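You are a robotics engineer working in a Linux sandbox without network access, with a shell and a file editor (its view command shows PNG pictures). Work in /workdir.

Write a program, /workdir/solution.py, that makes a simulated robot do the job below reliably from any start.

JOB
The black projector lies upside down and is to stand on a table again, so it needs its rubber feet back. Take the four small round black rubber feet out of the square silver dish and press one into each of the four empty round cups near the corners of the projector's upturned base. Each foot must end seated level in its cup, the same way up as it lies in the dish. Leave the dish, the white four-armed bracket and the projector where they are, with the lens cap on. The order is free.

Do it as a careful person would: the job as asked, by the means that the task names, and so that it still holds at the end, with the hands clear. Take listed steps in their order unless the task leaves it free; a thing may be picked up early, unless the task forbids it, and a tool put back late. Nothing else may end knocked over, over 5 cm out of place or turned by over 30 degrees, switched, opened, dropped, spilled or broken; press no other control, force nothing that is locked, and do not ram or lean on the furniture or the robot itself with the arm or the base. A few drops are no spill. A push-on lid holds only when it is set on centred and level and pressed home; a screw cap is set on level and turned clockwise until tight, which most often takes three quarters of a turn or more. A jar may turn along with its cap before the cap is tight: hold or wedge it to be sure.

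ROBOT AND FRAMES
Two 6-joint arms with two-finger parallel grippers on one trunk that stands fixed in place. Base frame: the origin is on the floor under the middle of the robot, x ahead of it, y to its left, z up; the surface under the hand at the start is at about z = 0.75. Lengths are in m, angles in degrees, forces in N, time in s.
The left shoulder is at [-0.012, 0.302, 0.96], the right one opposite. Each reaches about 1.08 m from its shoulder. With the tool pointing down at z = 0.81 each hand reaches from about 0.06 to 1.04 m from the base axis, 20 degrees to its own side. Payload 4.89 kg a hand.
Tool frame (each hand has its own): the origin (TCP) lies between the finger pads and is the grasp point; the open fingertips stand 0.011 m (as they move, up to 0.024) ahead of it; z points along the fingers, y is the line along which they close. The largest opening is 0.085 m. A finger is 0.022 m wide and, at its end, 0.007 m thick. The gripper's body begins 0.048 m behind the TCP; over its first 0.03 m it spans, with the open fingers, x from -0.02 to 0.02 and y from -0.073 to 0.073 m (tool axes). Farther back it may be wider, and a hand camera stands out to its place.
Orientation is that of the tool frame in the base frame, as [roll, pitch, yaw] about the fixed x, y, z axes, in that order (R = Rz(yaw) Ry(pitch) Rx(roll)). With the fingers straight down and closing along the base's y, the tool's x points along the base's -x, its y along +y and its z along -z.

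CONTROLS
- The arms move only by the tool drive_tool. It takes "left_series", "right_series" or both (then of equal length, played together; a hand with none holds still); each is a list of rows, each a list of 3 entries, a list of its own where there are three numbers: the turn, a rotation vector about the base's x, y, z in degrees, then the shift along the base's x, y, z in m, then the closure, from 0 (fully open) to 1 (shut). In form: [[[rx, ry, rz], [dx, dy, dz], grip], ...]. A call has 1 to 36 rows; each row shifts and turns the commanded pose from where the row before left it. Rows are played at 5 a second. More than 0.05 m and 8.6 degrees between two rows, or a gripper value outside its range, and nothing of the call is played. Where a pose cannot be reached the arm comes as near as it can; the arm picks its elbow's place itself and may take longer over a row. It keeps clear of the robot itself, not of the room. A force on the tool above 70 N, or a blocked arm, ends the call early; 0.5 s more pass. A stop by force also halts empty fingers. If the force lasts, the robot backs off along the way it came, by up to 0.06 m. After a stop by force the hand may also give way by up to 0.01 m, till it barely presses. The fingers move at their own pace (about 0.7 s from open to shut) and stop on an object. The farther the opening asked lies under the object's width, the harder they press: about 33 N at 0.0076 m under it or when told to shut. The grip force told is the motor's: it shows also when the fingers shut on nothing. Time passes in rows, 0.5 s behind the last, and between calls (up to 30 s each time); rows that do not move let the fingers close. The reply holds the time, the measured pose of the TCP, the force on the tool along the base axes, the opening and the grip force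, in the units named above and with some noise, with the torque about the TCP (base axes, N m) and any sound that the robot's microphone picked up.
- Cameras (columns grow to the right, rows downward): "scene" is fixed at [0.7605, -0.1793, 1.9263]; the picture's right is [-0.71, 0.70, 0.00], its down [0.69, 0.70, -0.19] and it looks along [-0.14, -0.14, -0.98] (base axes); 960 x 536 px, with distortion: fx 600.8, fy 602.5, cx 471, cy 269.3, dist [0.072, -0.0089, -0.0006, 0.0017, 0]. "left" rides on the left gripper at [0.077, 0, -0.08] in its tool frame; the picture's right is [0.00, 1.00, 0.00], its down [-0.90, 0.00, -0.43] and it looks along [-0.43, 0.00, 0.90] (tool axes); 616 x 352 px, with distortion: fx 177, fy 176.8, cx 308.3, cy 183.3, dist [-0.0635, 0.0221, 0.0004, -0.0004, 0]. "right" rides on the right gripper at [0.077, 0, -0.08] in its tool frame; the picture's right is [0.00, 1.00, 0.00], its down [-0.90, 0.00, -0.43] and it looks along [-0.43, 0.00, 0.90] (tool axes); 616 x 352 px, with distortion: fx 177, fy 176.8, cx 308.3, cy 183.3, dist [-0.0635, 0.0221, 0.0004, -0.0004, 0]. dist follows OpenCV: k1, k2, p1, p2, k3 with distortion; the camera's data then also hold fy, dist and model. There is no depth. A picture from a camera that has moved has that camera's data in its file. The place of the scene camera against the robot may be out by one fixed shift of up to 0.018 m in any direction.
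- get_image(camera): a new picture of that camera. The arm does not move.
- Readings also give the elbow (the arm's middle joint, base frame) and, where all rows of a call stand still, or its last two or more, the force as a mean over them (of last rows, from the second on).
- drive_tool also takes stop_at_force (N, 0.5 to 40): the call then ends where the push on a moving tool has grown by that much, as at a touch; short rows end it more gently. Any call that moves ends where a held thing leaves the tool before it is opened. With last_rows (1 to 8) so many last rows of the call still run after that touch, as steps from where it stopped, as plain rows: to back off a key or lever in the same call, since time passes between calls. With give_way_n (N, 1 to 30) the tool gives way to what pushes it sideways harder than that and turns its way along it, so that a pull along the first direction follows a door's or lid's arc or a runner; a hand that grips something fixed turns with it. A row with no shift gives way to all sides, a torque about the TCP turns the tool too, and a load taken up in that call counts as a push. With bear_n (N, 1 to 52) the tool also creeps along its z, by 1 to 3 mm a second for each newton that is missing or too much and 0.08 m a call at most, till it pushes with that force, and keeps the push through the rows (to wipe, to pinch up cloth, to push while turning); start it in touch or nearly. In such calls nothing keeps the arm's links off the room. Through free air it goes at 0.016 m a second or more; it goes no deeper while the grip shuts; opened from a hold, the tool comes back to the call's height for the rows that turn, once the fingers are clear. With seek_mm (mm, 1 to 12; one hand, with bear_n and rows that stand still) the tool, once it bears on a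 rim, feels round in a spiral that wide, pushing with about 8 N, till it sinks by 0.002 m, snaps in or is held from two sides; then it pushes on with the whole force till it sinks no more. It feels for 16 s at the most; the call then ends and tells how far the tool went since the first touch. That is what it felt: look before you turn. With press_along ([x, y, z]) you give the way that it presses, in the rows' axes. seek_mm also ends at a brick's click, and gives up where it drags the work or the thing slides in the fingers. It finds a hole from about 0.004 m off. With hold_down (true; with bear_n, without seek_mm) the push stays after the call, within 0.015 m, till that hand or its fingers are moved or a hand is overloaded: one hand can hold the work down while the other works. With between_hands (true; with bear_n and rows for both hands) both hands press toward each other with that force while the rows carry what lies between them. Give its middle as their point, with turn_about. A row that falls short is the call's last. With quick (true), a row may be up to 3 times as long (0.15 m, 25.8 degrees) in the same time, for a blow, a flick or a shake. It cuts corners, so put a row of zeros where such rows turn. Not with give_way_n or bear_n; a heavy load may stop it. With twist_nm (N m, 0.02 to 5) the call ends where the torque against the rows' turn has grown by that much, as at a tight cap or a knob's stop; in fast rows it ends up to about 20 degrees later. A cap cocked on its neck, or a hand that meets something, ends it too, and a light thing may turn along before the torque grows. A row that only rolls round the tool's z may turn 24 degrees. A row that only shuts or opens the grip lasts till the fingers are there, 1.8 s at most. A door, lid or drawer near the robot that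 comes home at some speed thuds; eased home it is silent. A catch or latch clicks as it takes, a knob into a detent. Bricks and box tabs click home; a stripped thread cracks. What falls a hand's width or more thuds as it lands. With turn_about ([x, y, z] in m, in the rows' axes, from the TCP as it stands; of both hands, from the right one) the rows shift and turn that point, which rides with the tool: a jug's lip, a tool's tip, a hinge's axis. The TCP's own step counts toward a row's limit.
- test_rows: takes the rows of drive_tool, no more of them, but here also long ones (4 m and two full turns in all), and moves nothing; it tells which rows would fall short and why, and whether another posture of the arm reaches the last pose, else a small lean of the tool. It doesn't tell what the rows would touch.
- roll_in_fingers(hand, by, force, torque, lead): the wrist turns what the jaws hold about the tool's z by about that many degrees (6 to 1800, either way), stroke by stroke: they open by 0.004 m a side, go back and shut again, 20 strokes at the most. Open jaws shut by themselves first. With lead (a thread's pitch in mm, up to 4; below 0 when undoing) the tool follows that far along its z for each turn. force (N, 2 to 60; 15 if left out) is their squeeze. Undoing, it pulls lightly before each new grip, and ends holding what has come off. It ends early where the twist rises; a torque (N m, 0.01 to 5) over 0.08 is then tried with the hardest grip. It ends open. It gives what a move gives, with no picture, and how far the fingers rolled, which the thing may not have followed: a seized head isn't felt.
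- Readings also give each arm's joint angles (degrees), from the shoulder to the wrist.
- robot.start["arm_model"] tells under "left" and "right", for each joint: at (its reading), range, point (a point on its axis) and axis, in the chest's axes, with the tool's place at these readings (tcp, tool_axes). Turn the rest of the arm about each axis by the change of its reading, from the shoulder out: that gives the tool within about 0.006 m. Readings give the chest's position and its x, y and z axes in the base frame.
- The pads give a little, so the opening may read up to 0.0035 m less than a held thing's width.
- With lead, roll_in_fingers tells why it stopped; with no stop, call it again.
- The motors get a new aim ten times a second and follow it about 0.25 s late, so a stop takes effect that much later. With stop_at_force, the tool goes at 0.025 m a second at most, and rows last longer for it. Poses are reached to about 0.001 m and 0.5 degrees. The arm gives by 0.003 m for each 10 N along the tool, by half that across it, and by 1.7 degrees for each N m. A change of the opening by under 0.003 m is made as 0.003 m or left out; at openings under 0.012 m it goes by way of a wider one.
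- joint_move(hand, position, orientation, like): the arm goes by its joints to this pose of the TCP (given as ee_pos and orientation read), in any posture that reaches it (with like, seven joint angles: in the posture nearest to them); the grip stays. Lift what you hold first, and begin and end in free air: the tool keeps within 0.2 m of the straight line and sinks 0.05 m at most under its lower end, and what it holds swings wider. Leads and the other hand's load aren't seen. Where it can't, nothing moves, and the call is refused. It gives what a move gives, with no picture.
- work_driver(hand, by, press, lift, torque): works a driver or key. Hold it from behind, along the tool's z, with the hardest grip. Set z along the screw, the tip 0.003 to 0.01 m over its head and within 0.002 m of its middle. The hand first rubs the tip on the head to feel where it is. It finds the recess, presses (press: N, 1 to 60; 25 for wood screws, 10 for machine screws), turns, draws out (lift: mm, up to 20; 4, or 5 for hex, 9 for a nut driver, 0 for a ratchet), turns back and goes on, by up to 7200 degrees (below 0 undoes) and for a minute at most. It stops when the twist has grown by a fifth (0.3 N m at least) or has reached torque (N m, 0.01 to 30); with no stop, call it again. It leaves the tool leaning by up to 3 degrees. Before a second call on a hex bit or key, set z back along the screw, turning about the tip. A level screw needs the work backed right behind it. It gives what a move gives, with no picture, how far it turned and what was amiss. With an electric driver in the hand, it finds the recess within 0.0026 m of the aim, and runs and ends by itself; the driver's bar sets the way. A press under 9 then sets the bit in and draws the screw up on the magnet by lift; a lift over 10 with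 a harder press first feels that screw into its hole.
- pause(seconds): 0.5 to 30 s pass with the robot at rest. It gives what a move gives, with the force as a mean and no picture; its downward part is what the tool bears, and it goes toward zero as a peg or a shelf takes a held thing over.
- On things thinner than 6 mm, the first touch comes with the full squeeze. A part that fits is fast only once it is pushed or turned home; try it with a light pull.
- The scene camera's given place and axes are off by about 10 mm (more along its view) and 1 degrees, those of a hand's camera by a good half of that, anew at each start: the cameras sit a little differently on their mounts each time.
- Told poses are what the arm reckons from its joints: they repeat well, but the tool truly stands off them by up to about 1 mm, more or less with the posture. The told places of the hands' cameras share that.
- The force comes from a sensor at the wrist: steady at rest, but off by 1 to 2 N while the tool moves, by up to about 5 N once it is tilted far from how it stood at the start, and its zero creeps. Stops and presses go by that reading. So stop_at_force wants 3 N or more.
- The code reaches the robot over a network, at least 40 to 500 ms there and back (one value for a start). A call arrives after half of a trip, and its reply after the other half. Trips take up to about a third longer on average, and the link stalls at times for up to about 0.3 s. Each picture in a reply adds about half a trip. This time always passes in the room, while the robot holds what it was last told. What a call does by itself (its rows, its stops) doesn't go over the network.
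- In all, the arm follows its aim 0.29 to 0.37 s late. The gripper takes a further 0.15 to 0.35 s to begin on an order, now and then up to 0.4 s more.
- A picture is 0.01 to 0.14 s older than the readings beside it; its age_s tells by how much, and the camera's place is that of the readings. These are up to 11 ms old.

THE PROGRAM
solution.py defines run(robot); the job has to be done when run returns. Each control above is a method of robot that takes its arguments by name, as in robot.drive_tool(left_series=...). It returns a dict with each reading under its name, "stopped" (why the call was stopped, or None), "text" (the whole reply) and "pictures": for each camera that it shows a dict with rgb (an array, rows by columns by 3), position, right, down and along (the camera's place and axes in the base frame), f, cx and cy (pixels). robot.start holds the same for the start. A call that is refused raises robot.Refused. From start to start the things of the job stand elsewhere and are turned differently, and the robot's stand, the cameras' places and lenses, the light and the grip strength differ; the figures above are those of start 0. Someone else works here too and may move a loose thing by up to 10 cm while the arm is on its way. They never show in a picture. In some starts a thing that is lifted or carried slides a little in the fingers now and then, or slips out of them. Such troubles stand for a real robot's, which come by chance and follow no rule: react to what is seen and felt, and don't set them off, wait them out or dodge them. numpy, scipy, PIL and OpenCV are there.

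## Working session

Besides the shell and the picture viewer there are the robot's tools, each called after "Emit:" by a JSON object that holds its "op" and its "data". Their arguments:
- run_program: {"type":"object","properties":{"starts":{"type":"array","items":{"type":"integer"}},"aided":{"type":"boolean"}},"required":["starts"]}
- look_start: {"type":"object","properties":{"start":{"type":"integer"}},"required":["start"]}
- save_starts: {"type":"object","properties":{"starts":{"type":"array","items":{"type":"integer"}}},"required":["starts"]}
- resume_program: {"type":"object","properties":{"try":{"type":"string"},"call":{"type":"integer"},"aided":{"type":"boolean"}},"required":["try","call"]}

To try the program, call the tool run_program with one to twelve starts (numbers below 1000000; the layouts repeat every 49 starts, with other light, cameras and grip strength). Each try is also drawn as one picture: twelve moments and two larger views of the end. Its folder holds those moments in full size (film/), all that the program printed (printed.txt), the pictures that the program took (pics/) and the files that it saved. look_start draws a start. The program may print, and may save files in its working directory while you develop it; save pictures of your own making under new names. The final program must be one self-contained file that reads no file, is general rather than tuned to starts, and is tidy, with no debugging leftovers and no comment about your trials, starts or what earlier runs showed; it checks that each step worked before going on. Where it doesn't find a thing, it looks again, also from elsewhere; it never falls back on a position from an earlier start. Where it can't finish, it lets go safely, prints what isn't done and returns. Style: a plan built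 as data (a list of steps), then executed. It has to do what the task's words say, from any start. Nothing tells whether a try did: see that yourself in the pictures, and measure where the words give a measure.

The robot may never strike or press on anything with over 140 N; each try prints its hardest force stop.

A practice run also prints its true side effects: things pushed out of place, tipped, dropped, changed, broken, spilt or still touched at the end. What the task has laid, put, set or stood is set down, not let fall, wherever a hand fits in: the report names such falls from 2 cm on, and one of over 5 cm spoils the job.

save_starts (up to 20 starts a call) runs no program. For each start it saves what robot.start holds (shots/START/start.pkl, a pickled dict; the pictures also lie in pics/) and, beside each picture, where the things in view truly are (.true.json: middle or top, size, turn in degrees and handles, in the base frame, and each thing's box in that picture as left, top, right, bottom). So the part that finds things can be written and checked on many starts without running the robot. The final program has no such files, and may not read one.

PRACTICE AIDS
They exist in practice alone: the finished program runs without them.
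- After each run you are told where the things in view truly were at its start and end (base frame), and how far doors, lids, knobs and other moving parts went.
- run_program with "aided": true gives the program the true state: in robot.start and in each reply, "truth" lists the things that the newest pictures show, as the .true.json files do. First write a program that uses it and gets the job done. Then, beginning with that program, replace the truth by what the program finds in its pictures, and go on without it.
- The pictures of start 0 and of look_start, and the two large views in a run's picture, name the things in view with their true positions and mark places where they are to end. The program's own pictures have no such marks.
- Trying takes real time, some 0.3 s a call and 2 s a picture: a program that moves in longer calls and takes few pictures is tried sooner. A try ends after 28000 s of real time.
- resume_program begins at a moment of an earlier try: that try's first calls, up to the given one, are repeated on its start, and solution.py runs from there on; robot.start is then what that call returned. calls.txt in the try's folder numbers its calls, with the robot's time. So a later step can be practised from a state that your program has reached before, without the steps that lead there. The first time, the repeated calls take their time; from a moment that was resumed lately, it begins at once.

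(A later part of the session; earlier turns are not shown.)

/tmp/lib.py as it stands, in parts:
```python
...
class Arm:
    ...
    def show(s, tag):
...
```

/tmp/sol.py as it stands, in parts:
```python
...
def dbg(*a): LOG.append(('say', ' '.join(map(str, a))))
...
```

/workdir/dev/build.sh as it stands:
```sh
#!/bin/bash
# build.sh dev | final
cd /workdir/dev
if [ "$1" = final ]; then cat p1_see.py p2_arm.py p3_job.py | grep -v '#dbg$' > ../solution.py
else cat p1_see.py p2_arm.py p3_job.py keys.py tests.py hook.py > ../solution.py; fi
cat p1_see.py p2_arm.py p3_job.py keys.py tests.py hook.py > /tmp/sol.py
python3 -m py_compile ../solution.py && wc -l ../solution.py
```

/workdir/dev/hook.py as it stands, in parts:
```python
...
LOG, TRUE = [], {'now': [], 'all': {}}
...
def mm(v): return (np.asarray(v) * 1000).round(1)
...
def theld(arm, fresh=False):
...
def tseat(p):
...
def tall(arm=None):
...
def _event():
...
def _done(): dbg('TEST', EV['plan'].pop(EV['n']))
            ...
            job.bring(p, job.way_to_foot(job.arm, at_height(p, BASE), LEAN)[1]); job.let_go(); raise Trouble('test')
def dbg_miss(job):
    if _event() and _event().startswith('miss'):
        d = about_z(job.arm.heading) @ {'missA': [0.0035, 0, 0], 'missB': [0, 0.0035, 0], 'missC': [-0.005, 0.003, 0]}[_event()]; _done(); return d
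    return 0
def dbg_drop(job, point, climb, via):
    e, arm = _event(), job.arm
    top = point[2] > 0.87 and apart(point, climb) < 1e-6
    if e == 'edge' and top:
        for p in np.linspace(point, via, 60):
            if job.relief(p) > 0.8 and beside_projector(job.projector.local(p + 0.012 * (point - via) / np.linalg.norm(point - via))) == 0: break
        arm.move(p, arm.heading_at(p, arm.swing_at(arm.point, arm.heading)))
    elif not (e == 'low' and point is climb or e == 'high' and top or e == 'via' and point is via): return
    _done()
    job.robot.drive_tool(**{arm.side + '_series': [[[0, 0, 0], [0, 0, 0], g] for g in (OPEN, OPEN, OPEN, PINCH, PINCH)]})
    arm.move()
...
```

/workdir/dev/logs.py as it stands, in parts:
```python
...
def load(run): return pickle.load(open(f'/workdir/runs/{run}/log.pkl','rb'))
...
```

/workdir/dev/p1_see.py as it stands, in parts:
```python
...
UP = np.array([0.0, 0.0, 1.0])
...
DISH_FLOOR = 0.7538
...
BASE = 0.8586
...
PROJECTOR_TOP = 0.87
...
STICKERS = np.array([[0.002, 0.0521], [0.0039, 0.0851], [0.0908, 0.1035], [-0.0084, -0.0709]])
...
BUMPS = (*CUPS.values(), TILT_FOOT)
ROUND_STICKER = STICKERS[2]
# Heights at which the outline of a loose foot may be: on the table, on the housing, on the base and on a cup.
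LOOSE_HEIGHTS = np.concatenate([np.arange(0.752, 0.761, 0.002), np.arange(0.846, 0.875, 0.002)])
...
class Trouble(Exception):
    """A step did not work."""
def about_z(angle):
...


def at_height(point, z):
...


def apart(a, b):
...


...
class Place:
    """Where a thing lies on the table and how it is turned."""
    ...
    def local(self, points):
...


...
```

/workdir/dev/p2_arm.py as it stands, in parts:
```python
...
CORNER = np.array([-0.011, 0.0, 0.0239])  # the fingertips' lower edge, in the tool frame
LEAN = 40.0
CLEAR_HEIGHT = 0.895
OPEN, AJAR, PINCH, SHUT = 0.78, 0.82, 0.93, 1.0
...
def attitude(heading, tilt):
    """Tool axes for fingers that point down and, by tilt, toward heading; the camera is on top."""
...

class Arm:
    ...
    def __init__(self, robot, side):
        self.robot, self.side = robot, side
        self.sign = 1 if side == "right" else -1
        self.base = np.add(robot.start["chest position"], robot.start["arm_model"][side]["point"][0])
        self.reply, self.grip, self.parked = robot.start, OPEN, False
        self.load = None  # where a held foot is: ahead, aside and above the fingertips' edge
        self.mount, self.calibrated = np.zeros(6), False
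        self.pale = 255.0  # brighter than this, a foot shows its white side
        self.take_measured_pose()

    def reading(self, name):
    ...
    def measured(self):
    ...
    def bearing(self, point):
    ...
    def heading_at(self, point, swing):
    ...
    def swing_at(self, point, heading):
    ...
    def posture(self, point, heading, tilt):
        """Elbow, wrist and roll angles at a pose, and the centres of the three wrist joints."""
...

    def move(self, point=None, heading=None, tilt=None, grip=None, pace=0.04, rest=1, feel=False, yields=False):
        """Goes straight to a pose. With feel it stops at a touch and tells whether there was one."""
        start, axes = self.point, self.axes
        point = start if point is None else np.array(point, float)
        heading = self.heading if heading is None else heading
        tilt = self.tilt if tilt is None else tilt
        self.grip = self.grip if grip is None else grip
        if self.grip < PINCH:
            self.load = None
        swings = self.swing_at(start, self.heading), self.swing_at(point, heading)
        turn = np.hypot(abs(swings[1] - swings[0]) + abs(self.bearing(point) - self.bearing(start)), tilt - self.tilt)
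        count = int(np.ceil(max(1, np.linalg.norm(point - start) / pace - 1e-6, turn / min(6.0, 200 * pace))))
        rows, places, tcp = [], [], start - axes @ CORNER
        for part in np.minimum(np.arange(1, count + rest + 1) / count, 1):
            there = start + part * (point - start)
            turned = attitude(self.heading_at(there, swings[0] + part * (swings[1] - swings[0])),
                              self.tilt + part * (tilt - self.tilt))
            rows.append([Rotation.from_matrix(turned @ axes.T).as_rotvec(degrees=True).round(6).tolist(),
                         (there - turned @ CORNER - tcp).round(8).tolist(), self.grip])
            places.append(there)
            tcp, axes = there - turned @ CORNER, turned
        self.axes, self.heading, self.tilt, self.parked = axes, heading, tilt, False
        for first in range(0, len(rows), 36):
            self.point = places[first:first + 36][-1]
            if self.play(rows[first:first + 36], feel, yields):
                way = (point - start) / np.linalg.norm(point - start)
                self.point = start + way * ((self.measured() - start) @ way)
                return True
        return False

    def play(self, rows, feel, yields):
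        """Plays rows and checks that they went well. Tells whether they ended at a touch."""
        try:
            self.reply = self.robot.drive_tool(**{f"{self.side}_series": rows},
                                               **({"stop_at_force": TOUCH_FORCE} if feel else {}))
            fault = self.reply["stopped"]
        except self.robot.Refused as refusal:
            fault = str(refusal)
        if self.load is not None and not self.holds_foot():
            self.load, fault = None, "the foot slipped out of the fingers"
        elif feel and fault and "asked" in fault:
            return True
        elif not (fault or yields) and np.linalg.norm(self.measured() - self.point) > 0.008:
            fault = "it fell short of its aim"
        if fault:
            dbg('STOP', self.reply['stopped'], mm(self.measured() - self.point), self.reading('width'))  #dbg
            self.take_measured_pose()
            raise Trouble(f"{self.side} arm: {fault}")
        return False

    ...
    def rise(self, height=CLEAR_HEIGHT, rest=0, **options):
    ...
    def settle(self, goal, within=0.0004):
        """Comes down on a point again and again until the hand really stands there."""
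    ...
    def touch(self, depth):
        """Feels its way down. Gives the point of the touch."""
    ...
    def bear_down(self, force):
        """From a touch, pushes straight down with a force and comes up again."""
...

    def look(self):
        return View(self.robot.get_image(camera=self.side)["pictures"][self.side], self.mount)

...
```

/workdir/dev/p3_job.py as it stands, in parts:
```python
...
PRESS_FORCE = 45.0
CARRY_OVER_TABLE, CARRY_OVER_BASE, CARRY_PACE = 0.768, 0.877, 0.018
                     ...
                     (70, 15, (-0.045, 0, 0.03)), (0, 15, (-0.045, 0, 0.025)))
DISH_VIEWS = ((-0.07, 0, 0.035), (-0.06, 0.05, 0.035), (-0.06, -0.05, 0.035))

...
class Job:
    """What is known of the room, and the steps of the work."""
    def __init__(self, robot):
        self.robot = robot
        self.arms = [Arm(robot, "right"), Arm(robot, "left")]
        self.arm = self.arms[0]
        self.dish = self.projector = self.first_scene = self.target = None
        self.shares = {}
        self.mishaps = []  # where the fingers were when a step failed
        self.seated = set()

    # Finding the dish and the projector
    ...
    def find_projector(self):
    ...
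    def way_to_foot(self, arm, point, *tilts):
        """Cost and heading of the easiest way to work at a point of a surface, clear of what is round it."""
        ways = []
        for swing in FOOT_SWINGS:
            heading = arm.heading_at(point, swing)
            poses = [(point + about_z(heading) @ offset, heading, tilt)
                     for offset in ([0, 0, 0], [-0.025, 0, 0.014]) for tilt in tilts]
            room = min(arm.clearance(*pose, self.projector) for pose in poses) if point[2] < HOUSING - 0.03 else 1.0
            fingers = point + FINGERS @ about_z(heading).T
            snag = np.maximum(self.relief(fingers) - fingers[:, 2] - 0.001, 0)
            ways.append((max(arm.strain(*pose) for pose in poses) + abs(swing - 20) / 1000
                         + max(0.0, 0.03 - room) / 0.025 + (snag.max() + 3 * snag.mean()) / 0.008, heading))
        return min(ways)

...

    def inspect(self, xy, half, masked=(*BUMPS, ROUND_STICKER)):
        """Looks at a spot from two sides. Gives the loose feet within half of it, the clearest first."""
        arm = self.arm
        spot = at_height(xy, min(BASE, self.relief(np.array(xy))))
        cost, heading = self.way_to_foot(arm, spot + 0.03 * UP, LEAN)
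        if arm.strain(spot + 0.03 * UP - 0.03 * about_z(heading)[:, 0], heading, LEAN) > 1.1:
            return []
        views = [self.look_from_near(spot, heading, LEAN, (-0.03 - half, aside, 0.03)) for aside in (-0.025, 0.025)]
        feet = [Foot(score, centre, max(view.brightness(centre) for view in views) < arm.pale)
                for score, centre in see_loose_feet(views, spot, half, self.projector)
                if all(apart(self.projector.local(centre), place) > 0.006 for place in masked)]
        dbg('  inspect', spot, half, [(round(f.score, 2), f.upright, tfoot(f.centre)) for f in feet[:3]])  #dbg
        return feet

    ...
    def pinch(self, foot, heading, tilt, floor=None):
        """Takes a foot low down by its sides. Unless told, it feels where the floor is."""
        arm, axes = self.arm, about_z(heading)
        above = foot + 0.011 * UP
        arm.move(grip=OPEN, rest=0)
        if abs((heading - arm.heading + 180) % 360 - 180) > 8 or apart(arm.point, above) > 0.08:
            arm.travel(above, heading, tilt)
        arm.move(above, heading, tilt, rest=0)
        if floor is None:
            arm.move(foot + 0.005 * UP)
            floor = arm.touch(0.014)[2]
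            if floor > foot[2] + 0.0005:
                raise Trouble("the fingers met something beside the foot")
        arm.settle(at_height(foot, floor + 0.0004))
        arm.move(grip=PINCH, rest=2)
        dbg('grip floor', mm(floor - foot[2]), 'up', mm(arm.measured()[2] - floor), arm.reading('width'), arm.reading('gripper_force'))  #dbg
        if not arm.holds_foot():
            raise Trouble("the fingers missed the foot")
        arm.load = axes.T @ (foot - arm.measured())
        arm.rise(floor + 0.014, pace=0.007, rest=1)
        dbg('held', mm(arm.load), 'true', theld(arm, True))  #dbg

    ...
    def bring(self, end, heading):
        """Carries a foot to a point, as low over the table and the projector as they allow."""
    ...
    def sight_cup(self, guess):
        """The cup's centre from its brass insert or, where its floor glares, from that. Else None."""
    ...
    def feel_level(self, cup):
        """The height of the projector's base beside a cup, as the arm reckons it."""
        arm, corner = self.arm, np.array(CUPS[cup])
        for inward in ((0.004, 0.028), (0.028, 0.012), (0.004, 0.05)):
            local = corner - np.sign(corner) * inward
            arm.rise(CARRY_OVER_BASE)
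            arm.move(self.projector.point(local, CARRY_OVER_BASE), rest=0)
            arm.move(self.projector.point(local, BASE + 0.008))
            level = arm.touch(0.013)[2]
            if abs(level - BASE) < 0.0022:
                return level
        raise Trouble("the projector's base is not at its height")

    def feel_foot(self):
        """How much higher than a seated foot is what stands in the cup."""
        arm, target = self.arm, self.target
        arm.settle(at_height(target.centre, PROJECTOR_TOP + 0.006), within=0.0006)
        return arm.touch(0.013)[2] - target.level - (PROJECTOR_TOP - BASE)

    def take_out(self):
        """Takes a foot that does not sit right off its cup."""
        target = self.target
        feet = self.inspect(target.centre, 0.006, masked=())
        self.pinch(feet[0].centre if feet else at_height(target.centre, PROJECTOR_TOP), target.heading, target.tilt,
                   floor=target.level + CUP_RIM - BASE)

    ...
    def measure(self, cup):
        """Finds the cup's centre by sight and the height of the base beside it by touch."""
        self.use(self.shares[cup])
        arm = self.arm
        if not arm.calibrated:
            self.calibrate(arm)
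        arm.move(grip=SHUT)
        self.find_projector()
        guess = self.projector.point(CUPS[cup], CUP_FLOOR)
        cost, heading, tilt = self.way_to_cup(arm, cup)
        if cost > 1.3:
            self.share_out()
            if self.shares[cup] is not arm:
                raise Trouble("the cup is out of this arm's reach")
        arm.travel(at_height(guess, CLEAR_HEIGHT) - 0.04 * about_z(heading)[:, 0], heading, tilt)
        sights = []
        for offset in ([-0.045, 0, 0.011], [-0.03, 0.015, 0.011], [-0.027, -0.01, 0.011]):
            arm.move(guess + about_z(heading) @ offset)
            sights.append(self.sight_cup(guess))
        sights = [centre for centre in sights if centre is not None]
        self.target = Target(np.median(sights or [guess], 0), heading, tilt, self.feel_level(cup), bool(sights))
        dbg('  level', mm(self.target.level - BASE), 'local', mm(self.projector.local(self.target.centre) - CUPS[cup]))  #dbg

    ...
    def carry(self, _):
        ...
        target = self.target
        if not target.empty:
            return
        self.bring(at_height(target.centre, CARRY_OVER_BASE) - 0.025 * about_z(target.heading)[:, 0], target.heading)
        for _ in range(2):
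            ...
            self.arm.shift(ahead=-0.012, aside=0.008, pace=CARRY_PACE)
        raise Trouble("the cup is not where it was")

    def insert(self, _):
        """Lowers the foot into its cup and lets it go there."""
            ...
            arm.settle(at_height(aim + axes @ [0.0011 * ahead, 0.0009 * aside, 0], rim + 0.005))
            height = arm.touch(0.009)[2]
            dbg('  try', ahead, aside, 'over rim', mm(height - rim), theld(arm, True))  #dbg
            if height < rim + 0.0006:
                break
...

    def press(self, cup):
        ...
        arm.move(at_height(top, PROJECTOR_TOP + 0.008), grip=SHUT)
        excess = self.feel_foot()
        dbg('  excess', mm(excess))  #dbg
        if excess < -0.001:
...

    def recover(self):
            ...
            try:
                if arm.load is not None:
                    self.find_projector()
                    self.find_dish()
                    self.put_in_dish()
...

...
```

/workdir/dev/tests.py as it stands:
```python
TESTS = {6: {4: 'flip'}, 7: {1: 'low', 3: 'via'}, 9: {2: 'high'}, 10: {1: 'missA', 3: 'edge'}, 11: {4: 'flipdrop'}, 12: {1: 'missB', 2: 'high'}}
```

```bash
cd /workdir; cat > dev/show.sh <<'E'
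#!/bin/bash
# show.sh RUN regex before after
grep -vE "^  (cup|cal|dish score|level|held)|^(projector|dish|share)|^== (carry|insert|press)" /workdir/runs/$1/dbg.txt | grep -E -m${5:-1} -B$3 -A$4 "$2" | sed -E 's/np.float(32|64)//g; s/np\.//g; s/ +/ /g' | cut -c1-230
E
chmod +x dev/show.sh; echo 6; dev/show.sh 017_start6 "TROUBLE press" 14 0;  dev/show.sh 017_start6 "TEST" 0 42
```

```text
6
foot 4 [1.0, -0.3, 0.3] 5.2 0.96
grip floor -2.7 up 0.5 0.01 23.0
held [ 0.3 -0.1 2.2] true ([0.9, 0.7, 2.3], 0)
 unsettled [0.1 0.6 0.4]
 try 0 0 over rim 0.5 ([1.0, -0.1, 2.7], 0)
 released ([1.0, 0.0, 4.0], 28) True
 excess 1.2
 pressed 42.8 [-8.8 -0.4 43.5]
 excess 0.9
 pressed 42.6 [-8. -0.9 43.7]
 excess 0.9
 inspect [ 1.0336 -0.1381 0.8586] 0.006 [((0.59), True_, [1.1, -1.1, 1.0])]
grip floor -2.2 up 0.5 0.0104 23.3
held [ 0.1 -0.4 1.7] true ([-0.9, 0.1, 1.6], 22)
TROUBLE press the foot did not sit right in its cup at [ 1.0349 -0.1377 0.8814] [([0.598, -0.118, 0.756], 0), ([1.034, -0.138, 0.883], 22), ([0.598, -0.082, 0.756], 0), ([0.562, -0.082, 0.756], 0)]
TEST flip
foot 2 [0.4, -0.3, 0.3] 5.0 1.0
turn over 0.06 12.0
grip floor -1.9 up 0.3 0.0104 23.6
held [-0.5 0.1 1.6] true ([3.2, -0.5, 2.0], 0)
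STOP stopped in row 13 (left hand): the arm was blocked (forearm on something outside); the commanded pose is now the measured one [-0.8 0.5 4.1] 0.0104
TROUBLE fetch left arm: stopped in row 13 (left hand): the arm was blocked (forearm on something outside); the commanded pose is now the measured one at [ 0.5959 -0.0804 0.7725] [([0.596, -0.08, 0.776], 64), ([0.878, -0.171, 0.868
== measure lens side rear 502.7
== fetch lens side rear 532.0
foot 2 [1.4, -0.0, -0.7] 5.2 0.96
grip floor -2.5 up 0.4 0.0104 23.3
held [-0.1 0.3 2.1] true ([0.9, -0.3, 2.4], 1)
 try 0 0 over rim -0.1 ([1.2, 0.3, 2.9], 1)
 released ([1.0, 1.0, 4.0], 23) True
 excess -0.0
 pressed 43.2 [-8.3 0. 44. ]
 excess -0.3
 seated ([0.0, 0.0, 3.0], 0)
== measure vent side front 600.1
== fetch vent side front 629.2
foot 1 [1.2, -0.5, 0.3] 5.0 1.0
grip floor -2.3 up 0.2 0.01 22.9
held [ 0. -0.3 2.1] true ([-1.3, 0.2, 2.1], 0)
 try 0 0 over rim 0.1 ([-1.5, 0.4, 2.3], 0)
 released ([0.0, -1.0, 3.0], 0) True
 excess -0.1
 pressed 42.4 [-3.5 -0.2 42.1]
 excess -0.1
 seated ([0.0, -1.0, 3.0], 0)
END [([1.033, -0.138, 0.868], 0), ([0.878, -0.171, 0.868], 0), ([0.984, 0.086, 0.868], 0), ([0.83, 0.052, 0.868], 0)]
```

```bash
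cd /workdir; echo 10; dev/show.sh 017_start10 "TEST miss" 0 13; dev/show.sh 017_start10 "TEST edge" 0 2;  tail -32 runs/017_start10/dbg.txt | grep -E "inspect|grip|held |END|try"| cut -c1-200; echo 11; dev/show.sh 017_start11 "TEST" 0 52
```

```text
10
TEST missA
 unsettled [ 0.3 -0.7 0.3]
 try 0 0 over rim 0.4 ([0.4, 0.3, 2.3], 0)
 released ([2.0, -1.0, 4.0], 36) True
 excess 0.1
 pressed 43.6 [-6.3 2.1 42.4]
 excess 0.1
 seated ([1.0, -1.0, 4.0], 27)
== measure lens side front 141.1
== fetch lens side front 156.2
foot 3 [-0.1, 0.4, 0.3] 4.9 1.0
grip floor -2.2 up 0.0 0.0104 22.6
held [-0.2 -0.2 2.2] true ([0.1, 0.2, 2.2], 0)
 try 0 0 over rim -0.0 ([0.1, 0.7, 2.8], 1)
TEST edge
STOP None [-0.2 -0.1 0.2] 0.0061
TROUBLE carry left arm: the foot slipped out of the fingers at [0.6905 0.0695 0.8772] [([0.947, -0.016, 0.869], 28), ([0.795, -0.06, 0.868], 0), ([0.69, 0.069, 0.846], 6), ([0.512, -0.032, 0.756], 0)]
  inspect [0.6905 0.0695 0.847 ] 0.06 [(np.float32(0.53), np.False_, [57.5, -9.5, 16.0]), (np.float32(0.53), np.False_, [59.5, -17.5, 16.0]), (np.float32(0.46), np.True_, [53.5, -54.0, 8.0])]
  inspect [0.7475 0.0595 0.8586] 0.008 [(np.float32(0.49), np.False_, [59.0, -17.0, 18.0]), (np.float32(0.47), np.False_, [57.5, -8.5, 16.0])]
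  inspect [0.7495 0.0515 0.8586] 0.008 [(np.float32(0.49), np.False_, [59.5, -17.5, 18.0]), (np.float32(0.48), np.False_, [57.0, -9.5, 20.0])]
  inspect [ 0.53   -0.05    0.7538] 0.06 [(np.float32(0.48), np.True_, [-119.5, -176.0, -94.0]), (np.float32(0.43), np.False_, [-131.0, -144.5, -86.0]), (np.float32(0.4), np.False_, [-197.0, -150.5, -
  inspect [ 0.5705 -0.107   0.75  ] 0.008 []
  inspect [ 0.559  -0.0755  0.7538] 0.008 []
  inspect [0.9768 0.0105 0.847 ] 0.03 []
  inspect [0.9208 0.1389 0.847 ] 0.03 []
  inspect [0.7009 0.0638 0.847 ] 0.03 [(np.float32(0.71), np.True_, [-1.1, 1.3, 4.0])]
  inspect [0.6889 0.0703 0.847 ] 0.008 [(np.float32(0.69), np.True_, [-0.6, 0.8, 2.0])]
grip floor -2.8 up 0.1 0.0101 23.4
held [0.4 0.1 2.7] true ([1.2, 0.1, 0.9], 5)
  held ([1.3, -0.2, 1.1], 5) 23.7
  try 0 0 over rim 0.6 ([2.1, -0.1, 1.2], 5)
END [([0.947, -0.016, 0.869], 28), ([0.795, -0.06, 0.868], 0), ([0.881, 0.204, 0.868], 0)]
11
TEST flipdrop
foot 1 [-0.5, 0.2, 0.3] 5.1 1.0
turn over 0.21 12.0
grip floor -3.1 up 0.3 0.0103 22.0
held [-0.2 -0.2 2.8] true ([3.4, 0.2, 2.7], 0)
 turned ([4.9, 0.2, -12.5], 0)
grip floor -3.0 up -0.0 0.0103 21.6
held [0.6 0.1 3.1] true ([11.5, 0.0, 4.1], 2)
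 turned ([7.7, -0.5, -13.1], 0)
 inspect [0.582 0.002 0.7538] 0.06 [((0.95), True_, [-1.5, 0.0, -1.0]), ((0.5), False_, [-16.0, -50.5, 3.0]), ((0.42), False_, [50.0, -45.5, 1.0])]
 inspect [0.5595 0.019 0.7538] 0.008 [((0.95), True_, [-1.0, 0.0, 1.0])]
grip floor -4.9 up 0.4 0.01 21.4
held [-0.1 -0.1 4.5] true ([-0.0, -0.0, 2.9], 1)
TROUBLE fetch test at [0.8725 0.0996 0.8716] [([0.987, 0.079, 0.868], 0), ([0.842, 0.017, 0.868], 0), ([0.873, 0.099, 0.862], 0)]
== measure vent side front 436.2
== fetch vent side front 450.3
 inspect [0.8724 0.1001 0.8586] 0.06 [((0.92), True_, [-1.6, 1.1, 2.0]), ((0.71), True_, [-23.6, 35.1, -18.0]), ((0.51), True_, [-24.1, 43.1, -6.0])]
 inspect [0.8714 0.1001 0.8586] 0.008 [((0.93), True_, [-1.1, 0.1, 0.0])]
grip floor -4.2 up 0.6 0.01 20.9
STOP stopped in row 3 (left hand): the held thing left the tool; the commanded pose is now the measured one [-0.1 -0.1 0.2] 0.0065
TROUBLE fetch left arm: the foot slipped out of the fingers at [0.8715 0.0994 0.8721] [([0.987, 0.079, 0.868], 0), ([0.842, 0.017, 0.868], 0), ([0.87, 0.1, 0.862], 0)]
== measure vent side front 492.8
== fetch vent side front 506.4
 inspect [0.8715 0.0994 0.8586] 0.06 [((0.92), True_, [-0.5, -0.1, 0.0]), ((0.74), True_, [-23.0, 34.4, -20.0]), ((0.53), True_, [-24.0, 42.4, -8.0])]
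 inspect [0.8695 0.0999 0.8586] 0.008 []
 inspect [0.819 0.0514 0.8586] 0.008 [((0.49), True_, [-23.0, 36.9, -20.0])]
 inspect [0.582 0. 0.7538] 0.06 [((0.49), False_, None), ((0.4), False_, None), ((0.39), False_, None)]
 inspect [ 0.5455 -0.031 0.7538] 0.008 []
 inspect [0.9335 0.1361 0.8586] 0.03 [((0.91), True_, [-0.5, -0.4, 0.0]), ((0.41), False_, [-27.5, 13.1, -4.0])]
 inspect [0.9355 0.1346 0.8586] 0.008 [((0.92), True_, [-1.0, -0.4, 0.0])]
grip floor -4.5 up 0.5 0.01 21.1
held [ 0.4 -0. 4. ] true ([1.5, -0.0, 3.8], 1)
 try 0 0 over rim -0.2 ([1.2, -0.1, 2.9], 1)
 released ([-1.0, -1.0, 4.0], 12) True
 excess -0.3
 pressed 42.4 [-7.6 0.6 41.2]
 excess -0.2
 seated ([-1.0, -1.0, 3.0], 0)
END [([0.987, 0.079, 0.868], 0), ([0.842, 0.017, 0.868], 0), ([0.897, 0.289, 0.868], 0), ([0.751, 0.225, 0.868], 0)]
```

```bash
cd /workdir; echo 7; grep -E "TEST|TROUBLE|inspect|^grip|^foot|^  cup" runs/017_start7/dbg.txt | sed -E 's/np.float(32|64)//g; s/np\.//g; s/ +/ /g' | awk '/^ cup/{c=$0;next} /cup is not/{print c} {print}' | cut -c1-170 | sed -n 3,26p; echo 9; dev/show.sh 017_start9 "TROUBLE fetch" 5 0 | cut -c1-190; echo 12; dev/show.sh 017_start12 "TROUBLE" 5 0 4 | cut -c1-190
```

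```text
7
TEST low
TROUBLE carry left arm: the foot slipped out of the fingers at [0.5152 0.0008 0.7677] [([0.548, -0.068, 0.756], 0), ([0.512, -0.068, 0.756], 0), ([0.548, -0.032, 0.756], 
foot 3 [-0.8, -0.3, 0.3] 4.9 1.0
grip floor -2.7 up 0.2 0.0105 27.5
foot 2 [-0.3, -0.8, 0.3] 4.9 0.98
grip floor -2.6 up 0.5 0.0105 27.2
TEST via
TROUBLE carry left arm: the foot slipped out of the fingers at [0.547 0.2865 0.8769] [([0.548, 0.287, 0.862], 0)]
foot 1 [-1.3, -0.5, 0.3] 4.9 0.98
grip floor -2.4 up 0.2 0.0105 27.1
 cup [0.0, -1.4] vs guess [ 0.4 -1.4] 5.1 0.67
TROUBLE carry the cup is not where it was at [0.5659 0.2257 0.8763] [([0.566, 0.226, 0.879], 1)]
foot 1 [-1.0, 0.1, -0.7] 4.8 0.94
grip floor -2.6 up 0.7 0.0105 27.3
TROUBLE carry left arm: the foot slipped out of the fingers at [0.5956 0.367 0.877 ] [([0.571, 0.327, 0.862], 0), ([0.727, 0.303, 0.868], 0), ([0.548, 0.287, 0.862], 0)]
 inspect [0.5956 0.367 0.8586] 0.06 [((0.92), False_, [-10.9, 53.5, -2.0]), ((0.63), False_, [-3.4, 58.5, 12.0]), ((0.63), False_, [-18.4, 48.5, -16.0])]
 inspect [0.5601 0.3805 0.8586] 0.008 [((0.93), False_, [-10.9, 54.0, 0.0])]
grip floor -3.1 up 0.5 0.006 0.0
TROUBLE fetch the fingers missed the foot at [0.56 0.3809 0.8594] [([0.571, 0.327, 0.862], 0), ([0.727, 0.303, 0.868], 0), ([0.548, 0.287, 0.862], 0)]
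 inspect [0.5598 0.3802 0.8586] 0.06 [((0.94), False_, [-10.2, 54.2, 0.0]), ((0.63), False_, [-15.2, 47.2, -16.0]), ((0.5), False_, [17.8, 31.7, -2.0])]
 inspect [0.5608 0.3812 0.8586] 0.008 [((0.91), False_, [-11.2, 53.7, -2.0])]
grip floor -1.0 up 0.4 0.006 0.0
TROUBLE fetch the fingers missed the foot at [0.5602 0.3804 0.8594] [([0.571, 0.327, 0.862], 0), ([0.727, 0.303, 0.868], 0), ([0.548, 0.287, 0.862], 0)]
 inspect [0.5602 0.3794 0.8586] 0.06 [((0.95), False_, [-10.3, 54.4, 0.0]), ((0.6), False_, [-15.3, 46.9, -16.0]), ((0.51), False_, [18.7, 32.9, 0.0])]
9
 excess -0.2
 seated ([-1.0, 0.0, 3.0], 0)
== measure vent side front 296.9
== fetch vent side front 314.0
STOP None [38.4 21. -1.7] 0.0187
TROUBLE fetch left arm: it fell short of its aim at [ 0.6315 -0.0359 0.8933] [([0.614, -0.025, 0.756], 180), ([0.517, 0.227, 0.868], 0), ([0.598, -0.032, 0.756], 0)]
12
 excess 1.3
 pressed 43.6 [-7.9 -3.9 43.4]
 excess 1.4
 inspect [0.8873 0.2464 0.8586] 0.006 [((0.51), True_, [0.3, -0.6, 5.0])]
grip floor -5.3 up 1.1 0.0067 2.2
TROUBLE press the fingers missed the foot at [0.8889 0.2481 0.8698] [([0.888, 0.247, 0.869], 26), ([0.612, -0.032, 0.756], 0)]
--
grip floor -2.0 up 0.5 0.0105 22.4
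held [ 0.3 -0.1 1.5] true ([0.1, 0.3, 2.2], 0)
TEST high
SOUND [('heard', 'thud')] 232.0
STOP None [-0. -0.4 0.3] 0.0065
TROUBLE carry left arm: the foot slipped out of the fingers at [0.6624 0.0201 0.8773] [([0.648, -0.068, 0.756], 0), ([0.888, 0.247, 0.869], 26)]
--
 pressed 42.2 [-8.8 -5.1 42.1]
 excess 1.3
 inspect [0.8879 0.2456 0.8586] 0.006 [((0.52), True_, [-0.6, -1.4, 5.0])]
 unsettled [-0.6 -0. 0.7]
grip floor -5.5 up 1.4 0.0073 2.4
TROUBLE press the fingers missed the foot at [0.8882 0.2469 0.8699] [([0.888, 0.246, 0.87], 42)]
--
 unsettled [-0.4 -0.4 -0.5]
grip floor -1.8 up 1.0 0.01 23.1
held [ 0. -0.6 0.8] true ([2.8, -1.0, 1.7], 179)
 turned ([8.2, -0.6, -23.1], 180)
grip floor -2.0 up 0.5 0.0053 0.1
TROUBLE fetch the fingers missed the foot at [ 0.6201 -0.0379 0.7548] [([0.629, -0.05, 0.756], 180)]
```

```bash
cd /workdir; python3 - <<'E'
s=open('dev/p1_see.py').read()
s=s.replace("ROUND_STICKER = STICKERS[2]\n","ROUND_STICKERS = STICKERS[1:3]\n")
open('dev/p1_see.py','w').write(s)

s=open('dev/p2_arm.py').read()
a=s.index("    def move(self"); b=s.index("    def play(self")
s=s[:a]+'''    def path(self, point, heading, tilt, pace):
        """The poses on the way to a pose. The hand rights itself midway where leaning would overstretch the arm."""
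        swings = self.swing_at(self.point, self.heading), self.swing_at(point, heading)
        turn = abs(swings[1] - swings[0]) + abs(self.bearing(point) - self.bearing(self.point))
        paths = []
        for righting in (0.0, 0.5, 1.0) if turn > 25 else (0.0,):
            lean = abs(tilt - self.tilt) + 4 * righting * max(tilt, self.tilt)
            count = int(np.ceil(max(1, np.linalg.norm(point - self.point) / pace - 1e-6,
                                    np.hypot(turn, lean) / min(6.0, 200 * pace))))
            poses = []
            for part in np.arange(1, count + 1) / count:
                there = self.point + part * (point - self.point)
                poses.append((there, self.heading_at(there, swings[0] + part * (swings[1] - swings[0])),
                              (self.tilt + part * (tilt - self.tilt)) * (1 - righting * min(1, 4 * part, 4 - 4 * part))))
            paths.append(poses)
        return min(paths, key=lambda poses: max(0.9, *(self.strain(*pose) for pose in poses)))

    def move(self, point=None, heading=None, tilt=None, grip=None, pace=0.04, rest=1, feel=False, yields=False):
        """Goes straight to a pose. With feel it stops at a touch and tells whether there was one."""
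        start = self.point
        self.way_back = start, self.heading, self.tilt
        self.grip = self.grip if grip is None else grip
        if self.grip < PINCH:
            self.load = None
        poses = self.path(start if point is None else np.array(point, float),
                          self.heading if heading is None else heading, self.tilt if tilt is None else tilt, pace)
        poses += poses[-1:] * rest
        self.parked = False
        for first in range(0, len(poses), 36):
            rows = []
            for there, self.heading, self.tilt in poses[first:first + 36]:
                axes = attitude(self.heading, self.tilt)
                rows.append([Rotation.from_matrix(axes @ self.axes.T).as_rotvec(degrees=True).round(6).tolist(),
                             (there - self.point - (axes - self.axes) @ CORNER).round(8).tolist(), self.grip])
                self.point, self.axes = there, axes
            if self.play(rows, feel, yields):
                way = (self.point - start) / np.linalg.norm(self.point - start)
                self.point = start + way * ((self.measured() - start) @ way)
                break
        else:
            feel = False
        self.way_back = None
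        return feel

'''+s[b:]
s=s.replace('''            self.load, fault = None, "the foot slipped out of the fingers"''','''            self.load, self.way_back, fault = None, None, "the foot slipped out of the fingers"''')
s=s.replace('''        self.mount, self.calibrated = np.zeros(6), False
''','''        self.way_back = None  # the pose from which a failed move began
        self.mount, self.calibrated = np.zeros(6), False
''')
s=s.replace('''    def look(self):''','''    def stir(self, radius):
        """From a touch, rubs round in a circle with a light push and comes up again."""
        centre = self.point - 0.0015 * UP
        for turn in range(0, 450, 45):
            self.move(centre + radius * about_z(self.heading + turn)[:, 0], rest=0, yields=True)
        self.move(centre, yields=True)
        self.move(centre + 0.006 * UP)

    def look(self):''')
open('dev/p2_arm.py','w').write(s)

s=open('dev/p3_job.py').read()
s=s.replace("masked=(*BUMPS, ROUND_STICKER)","masked=(*BUMPS, *ROUND_STICKERS)")
s=s.replace('''        self.seated = set()
''','''        self.duds = []  # where a pinch found nothing, and its heading
        self.seated = set()
''')
s=s.replace('''            ways.append((max(arm.strain(*pose) for pose in poses) + abs(swing - 20) / 1000
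                         + max(0.0, 0.03 - room) / 0.025 + (snag.max() + 3 * snag.mean()) / 0.008, heading))''',
'''            failed = sum(apart(point, dud) < 0.006 and abs(heading - way) < 20 for dud, way in self.duds)
            strain = max(arm.strain(*pose) for pose in poses + [(at_height(point, CLEAR_HEIGHT), heading, LEAN)])
            ways.append((strain + abs(swing - 20) / 1000 + 0.4 * failed + max(0.0, 0.03 - room) / 0.025
                         + (snag.max() + 3 * snag.mean()) / 0.008, heading))''')
s=s.replace('''                if all(apart(self.projector.local(centre), place) > 0.006 for place in masked)]''','''                if all(apart(self.projector.local(centre), place) > 0.006 for place in masked)
                and sum(apart(centre, dud) < 0.004 for dud, _ in self.duds) < 2]''')
s=s.replace('''        above = foot + 0.011 * UP
''','''        above = foot + 0.011 * UP
        self.duds.append((foot, heading))
''')
s=s.replace('''        arm.load = axes.T @ (foot - arm.measured())
''','''        self.duds.pop()
        arm.load = axes.T @ (foot - arm.measured())
''')
s=s.replace("DISH_VIEWS = (","CUP_VIEWS = ((-0.027, -0.01, 0.012), (-0.03, 0.015, 0.012), (-0.045, 0, 0.012))\nDISH_VIEWS = (")
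s=s.replace("for offset in ([-0.045, 0, 0.011], [-0.03, 0.015, 0.011], [-0.027, -0.01, 0.011]):","for offset in CUP_VIEWS[::-1]:")
a=s.index("        self.bring(at_height(target.centre, CARRY_OVER_BASE) - 0.025"); b=s.index('        raise Trouble("the cup is not where it was")')
s=s[:a]+'''        points = [target.centre + about_z(target.heading) @ offset for offset in CUP_VIEWS]
        self.bring(points[0], target.heading)
        for point in points:
            self.arm.move(point, pace=CARRY_PACE)
            centre = self.sight_cup(target.centre)
            dbg('  held', theld(self.arm), self.arm.reading('gripper_force'))  #dbg
            if centre is not None and apart(centre, target.centre) < 0.001:
                return
'''+s[b:]
a=s.index("    def feel_foot(self)"); b=s.index("    def take_out(self)")
s=s[:a]+'''    def feel_foot(self, ahead=0.0):
        """Touches what stands in the cup. Gives how much higher it is than a seated foot."""
        arm, target = self.arm, self.target
        arm.rise(PROJECTOR_TOP + 0.006)
        arm.settle(at_height(target.centre, PROJECTOR_TOP + 0.006) + ahead * about_z(target.heading)[:, 0], 0.0006)
        return arm.touch(0.013)[2] - target.level - (PROJECTOR_TOP - BASE)

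    def sits_level(self):
        """Feels across the near and the far part of the foot."""
        heights = [self.feel_foot(ahead) for ahead in (-0.003, 0.003)]
        dbg('  heights', mm(heights), tall(self.arm) and tseat(self.target.centre))  #dbg
        if max(heights) < -0.0012:
            raise Trouble("no foot is in the cup")
        return max(heights) < 0.0008 and np.ptp(heights) < 0.0008

'''+s[b:]
a=s.index("        excess = self.feel_foot()\n        dbg('  excess'"); b=s.index("        arm.rise(CARRY_OVER_BASE)\n        self.take_out()")
s=s[:a]+'''        for radius in (0.0015, 0.0022, 0.003, 0.0) if upright else ():
            if self.sits_level():
                self.feel_foot()
                arm.bear_down(PRESS_FORCE)
                if self.sits_level():
                    arm.rise(CARRY_OVER_BASE)
                    self.seated.add(cup)
                    return
            if radius:
                self.feel_foot()
                arm.stir(radius)
'''+s[b:]
s=s.replace('''            try:
                if arm.load is not None:
                    self.find_projector()''','''            try:
                if arm.way_back is not None:
                    arm.move(*arm.way_back)
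                if arm.load is not None:
                    self.find_projector()''')
open('dev/p3_job.py','w').write(s)
h=open('dev/hook.py').read()
a=h.index("def dbg_miss"); b=h.index("def dbg_drop")
h=h[:a]+'''def dbg_miss(job):
    if isinstance(_event(), tuple):
        d = about_z(job.arm.heading) @ [_event()[0] / 1000, _event()[1] / 1000, 0]; _done(); return d
    return 0
'''+h[b:]
h=h.replace("        height = arm","        height = arm")
open('dev/hook.py','w').write(h)
E
sed -i "s/            if height < rim + 0.0006:/            if dbg_forced(): break  #dbg\n&/" dev/p3_job.py
cat >> dev/hook.py <<'E'
def dbg_forced(): return any(k == 'say' and e.startswith('TEST (') for k, e in LOG[-8:])
E
cat > dev/tests.py <<'E'
TESTS = {6: {1: (1.5, 0), 2: (-2, 0), 3: (0, 2), 4: (1.5, -1.5)}, 9: {1: (2.5, 0), 2: (0, -2.5), 3: (-1.5, 1.5), 4: (3.5, 0)},
         12: {1: (0, 3.5), 2: (-3, 0), 3: (2, 0), 4: (0, 1.5)}, 13: {1: (-1.5, 0), 2: (2, 2), 3: (0, -1.8), 4: (1.8, 0)}}
E
dev/build.sh dev; cat > /tmp/a.py <<'E'
import sys; sys.path.insert(0,'/workdir/dev')
from logs import *
class R: start=pickle.load(open('/workdir/shots/9/start.pkl','rb'))
j=Job(R); a=j.arms[1]; j.projector=Place((.662,.266),55); j.dish=Place((.58,-.05),0); p=np.array([.598,-.032,DISH_FLOOR])
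c,h=j.way_to_foot(a,p,40); print(c,a.swing_at(p,h))
q=np.array([.6315,-.0359,.893])
for t in (40,20,0): print(t,[(s,round(a.strain(q,a.heading_at(q,s),t),2)) for s in range(0,330,30)])
a.point=q; a.heading=a.heading_at(q,20); a.tilt=40
P=a.path(q,a.heading_at(q,270),40,.04); print(len(P),[round(x[2]) for x in P][::4],max(a.strain(*x) for x in P))
for s,p in ((6,[.596,-.08,DISH_FLOOR]),(11,[.56,.02,DISH_FLOOR])):
    p=np.array(p); print([(sw,t,a.posture(p,a.heading_at(p,sw),t)[1][2].round(3).tolist()) for sw,t in ((12,62),(12,72),(60,72),(90,72),(90,85))])
E
python3 /tmp/a.py | sed 's/np.float64//g'
```

```text
1216 ../solution.py
0.3033062565015485 240.0
40 [(0, (0.02)), (30, (0.03)), (60, (0.1)), (90, (0.07)), (120, (0.22)), (150, (1.23)), (180, (1.73)), (210, (0.95)), (240, (0.17)), (270, (0.11)), (300, (0.06))]
20 [(0, (0.0)), (30, (0.0)), (60, (0.01)), (90, (0.01)), (120, (0.05)), (150, (0.12)), (180, (0.15)), (210, (0.11)), (240, (0.04)), (270, (0.01)), (300, (0.0))]
0 [(0, (0.01)), (30, (0.01)), (60, (0.01)), (90, (0.01)), (120, (0.01)), (150, (0.01)), (180, (0.01)), (210, (0.01)), (240, (0.01)), (270, (0.01)), (300, (0.01))]
44 [38, 31, 24, 20, 20, 20, 20, 20, 20, 27, 35] 0.1496484811563022
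[(12, 62, [0.466, 0.252, 0.804]), (12, 72, [0.467, 0.263, 0.753]), (60, 72, [0.581, 0.314, 0.855]), (90, 72, [0.745, 0.246, 0.929]), (90, 85, [0.79, 0.247, 0.886])]
[(12, 62, [0.392, 0.341, 0.805]), (12, 72, [0.391, 0.352, 0.754]), (60, 72, [0.508, 0.404, 0.88]), (90, 72, [0.679, 0.354, 0.932]), (90, 85, [0.721, 0.361, 0.887])]
```

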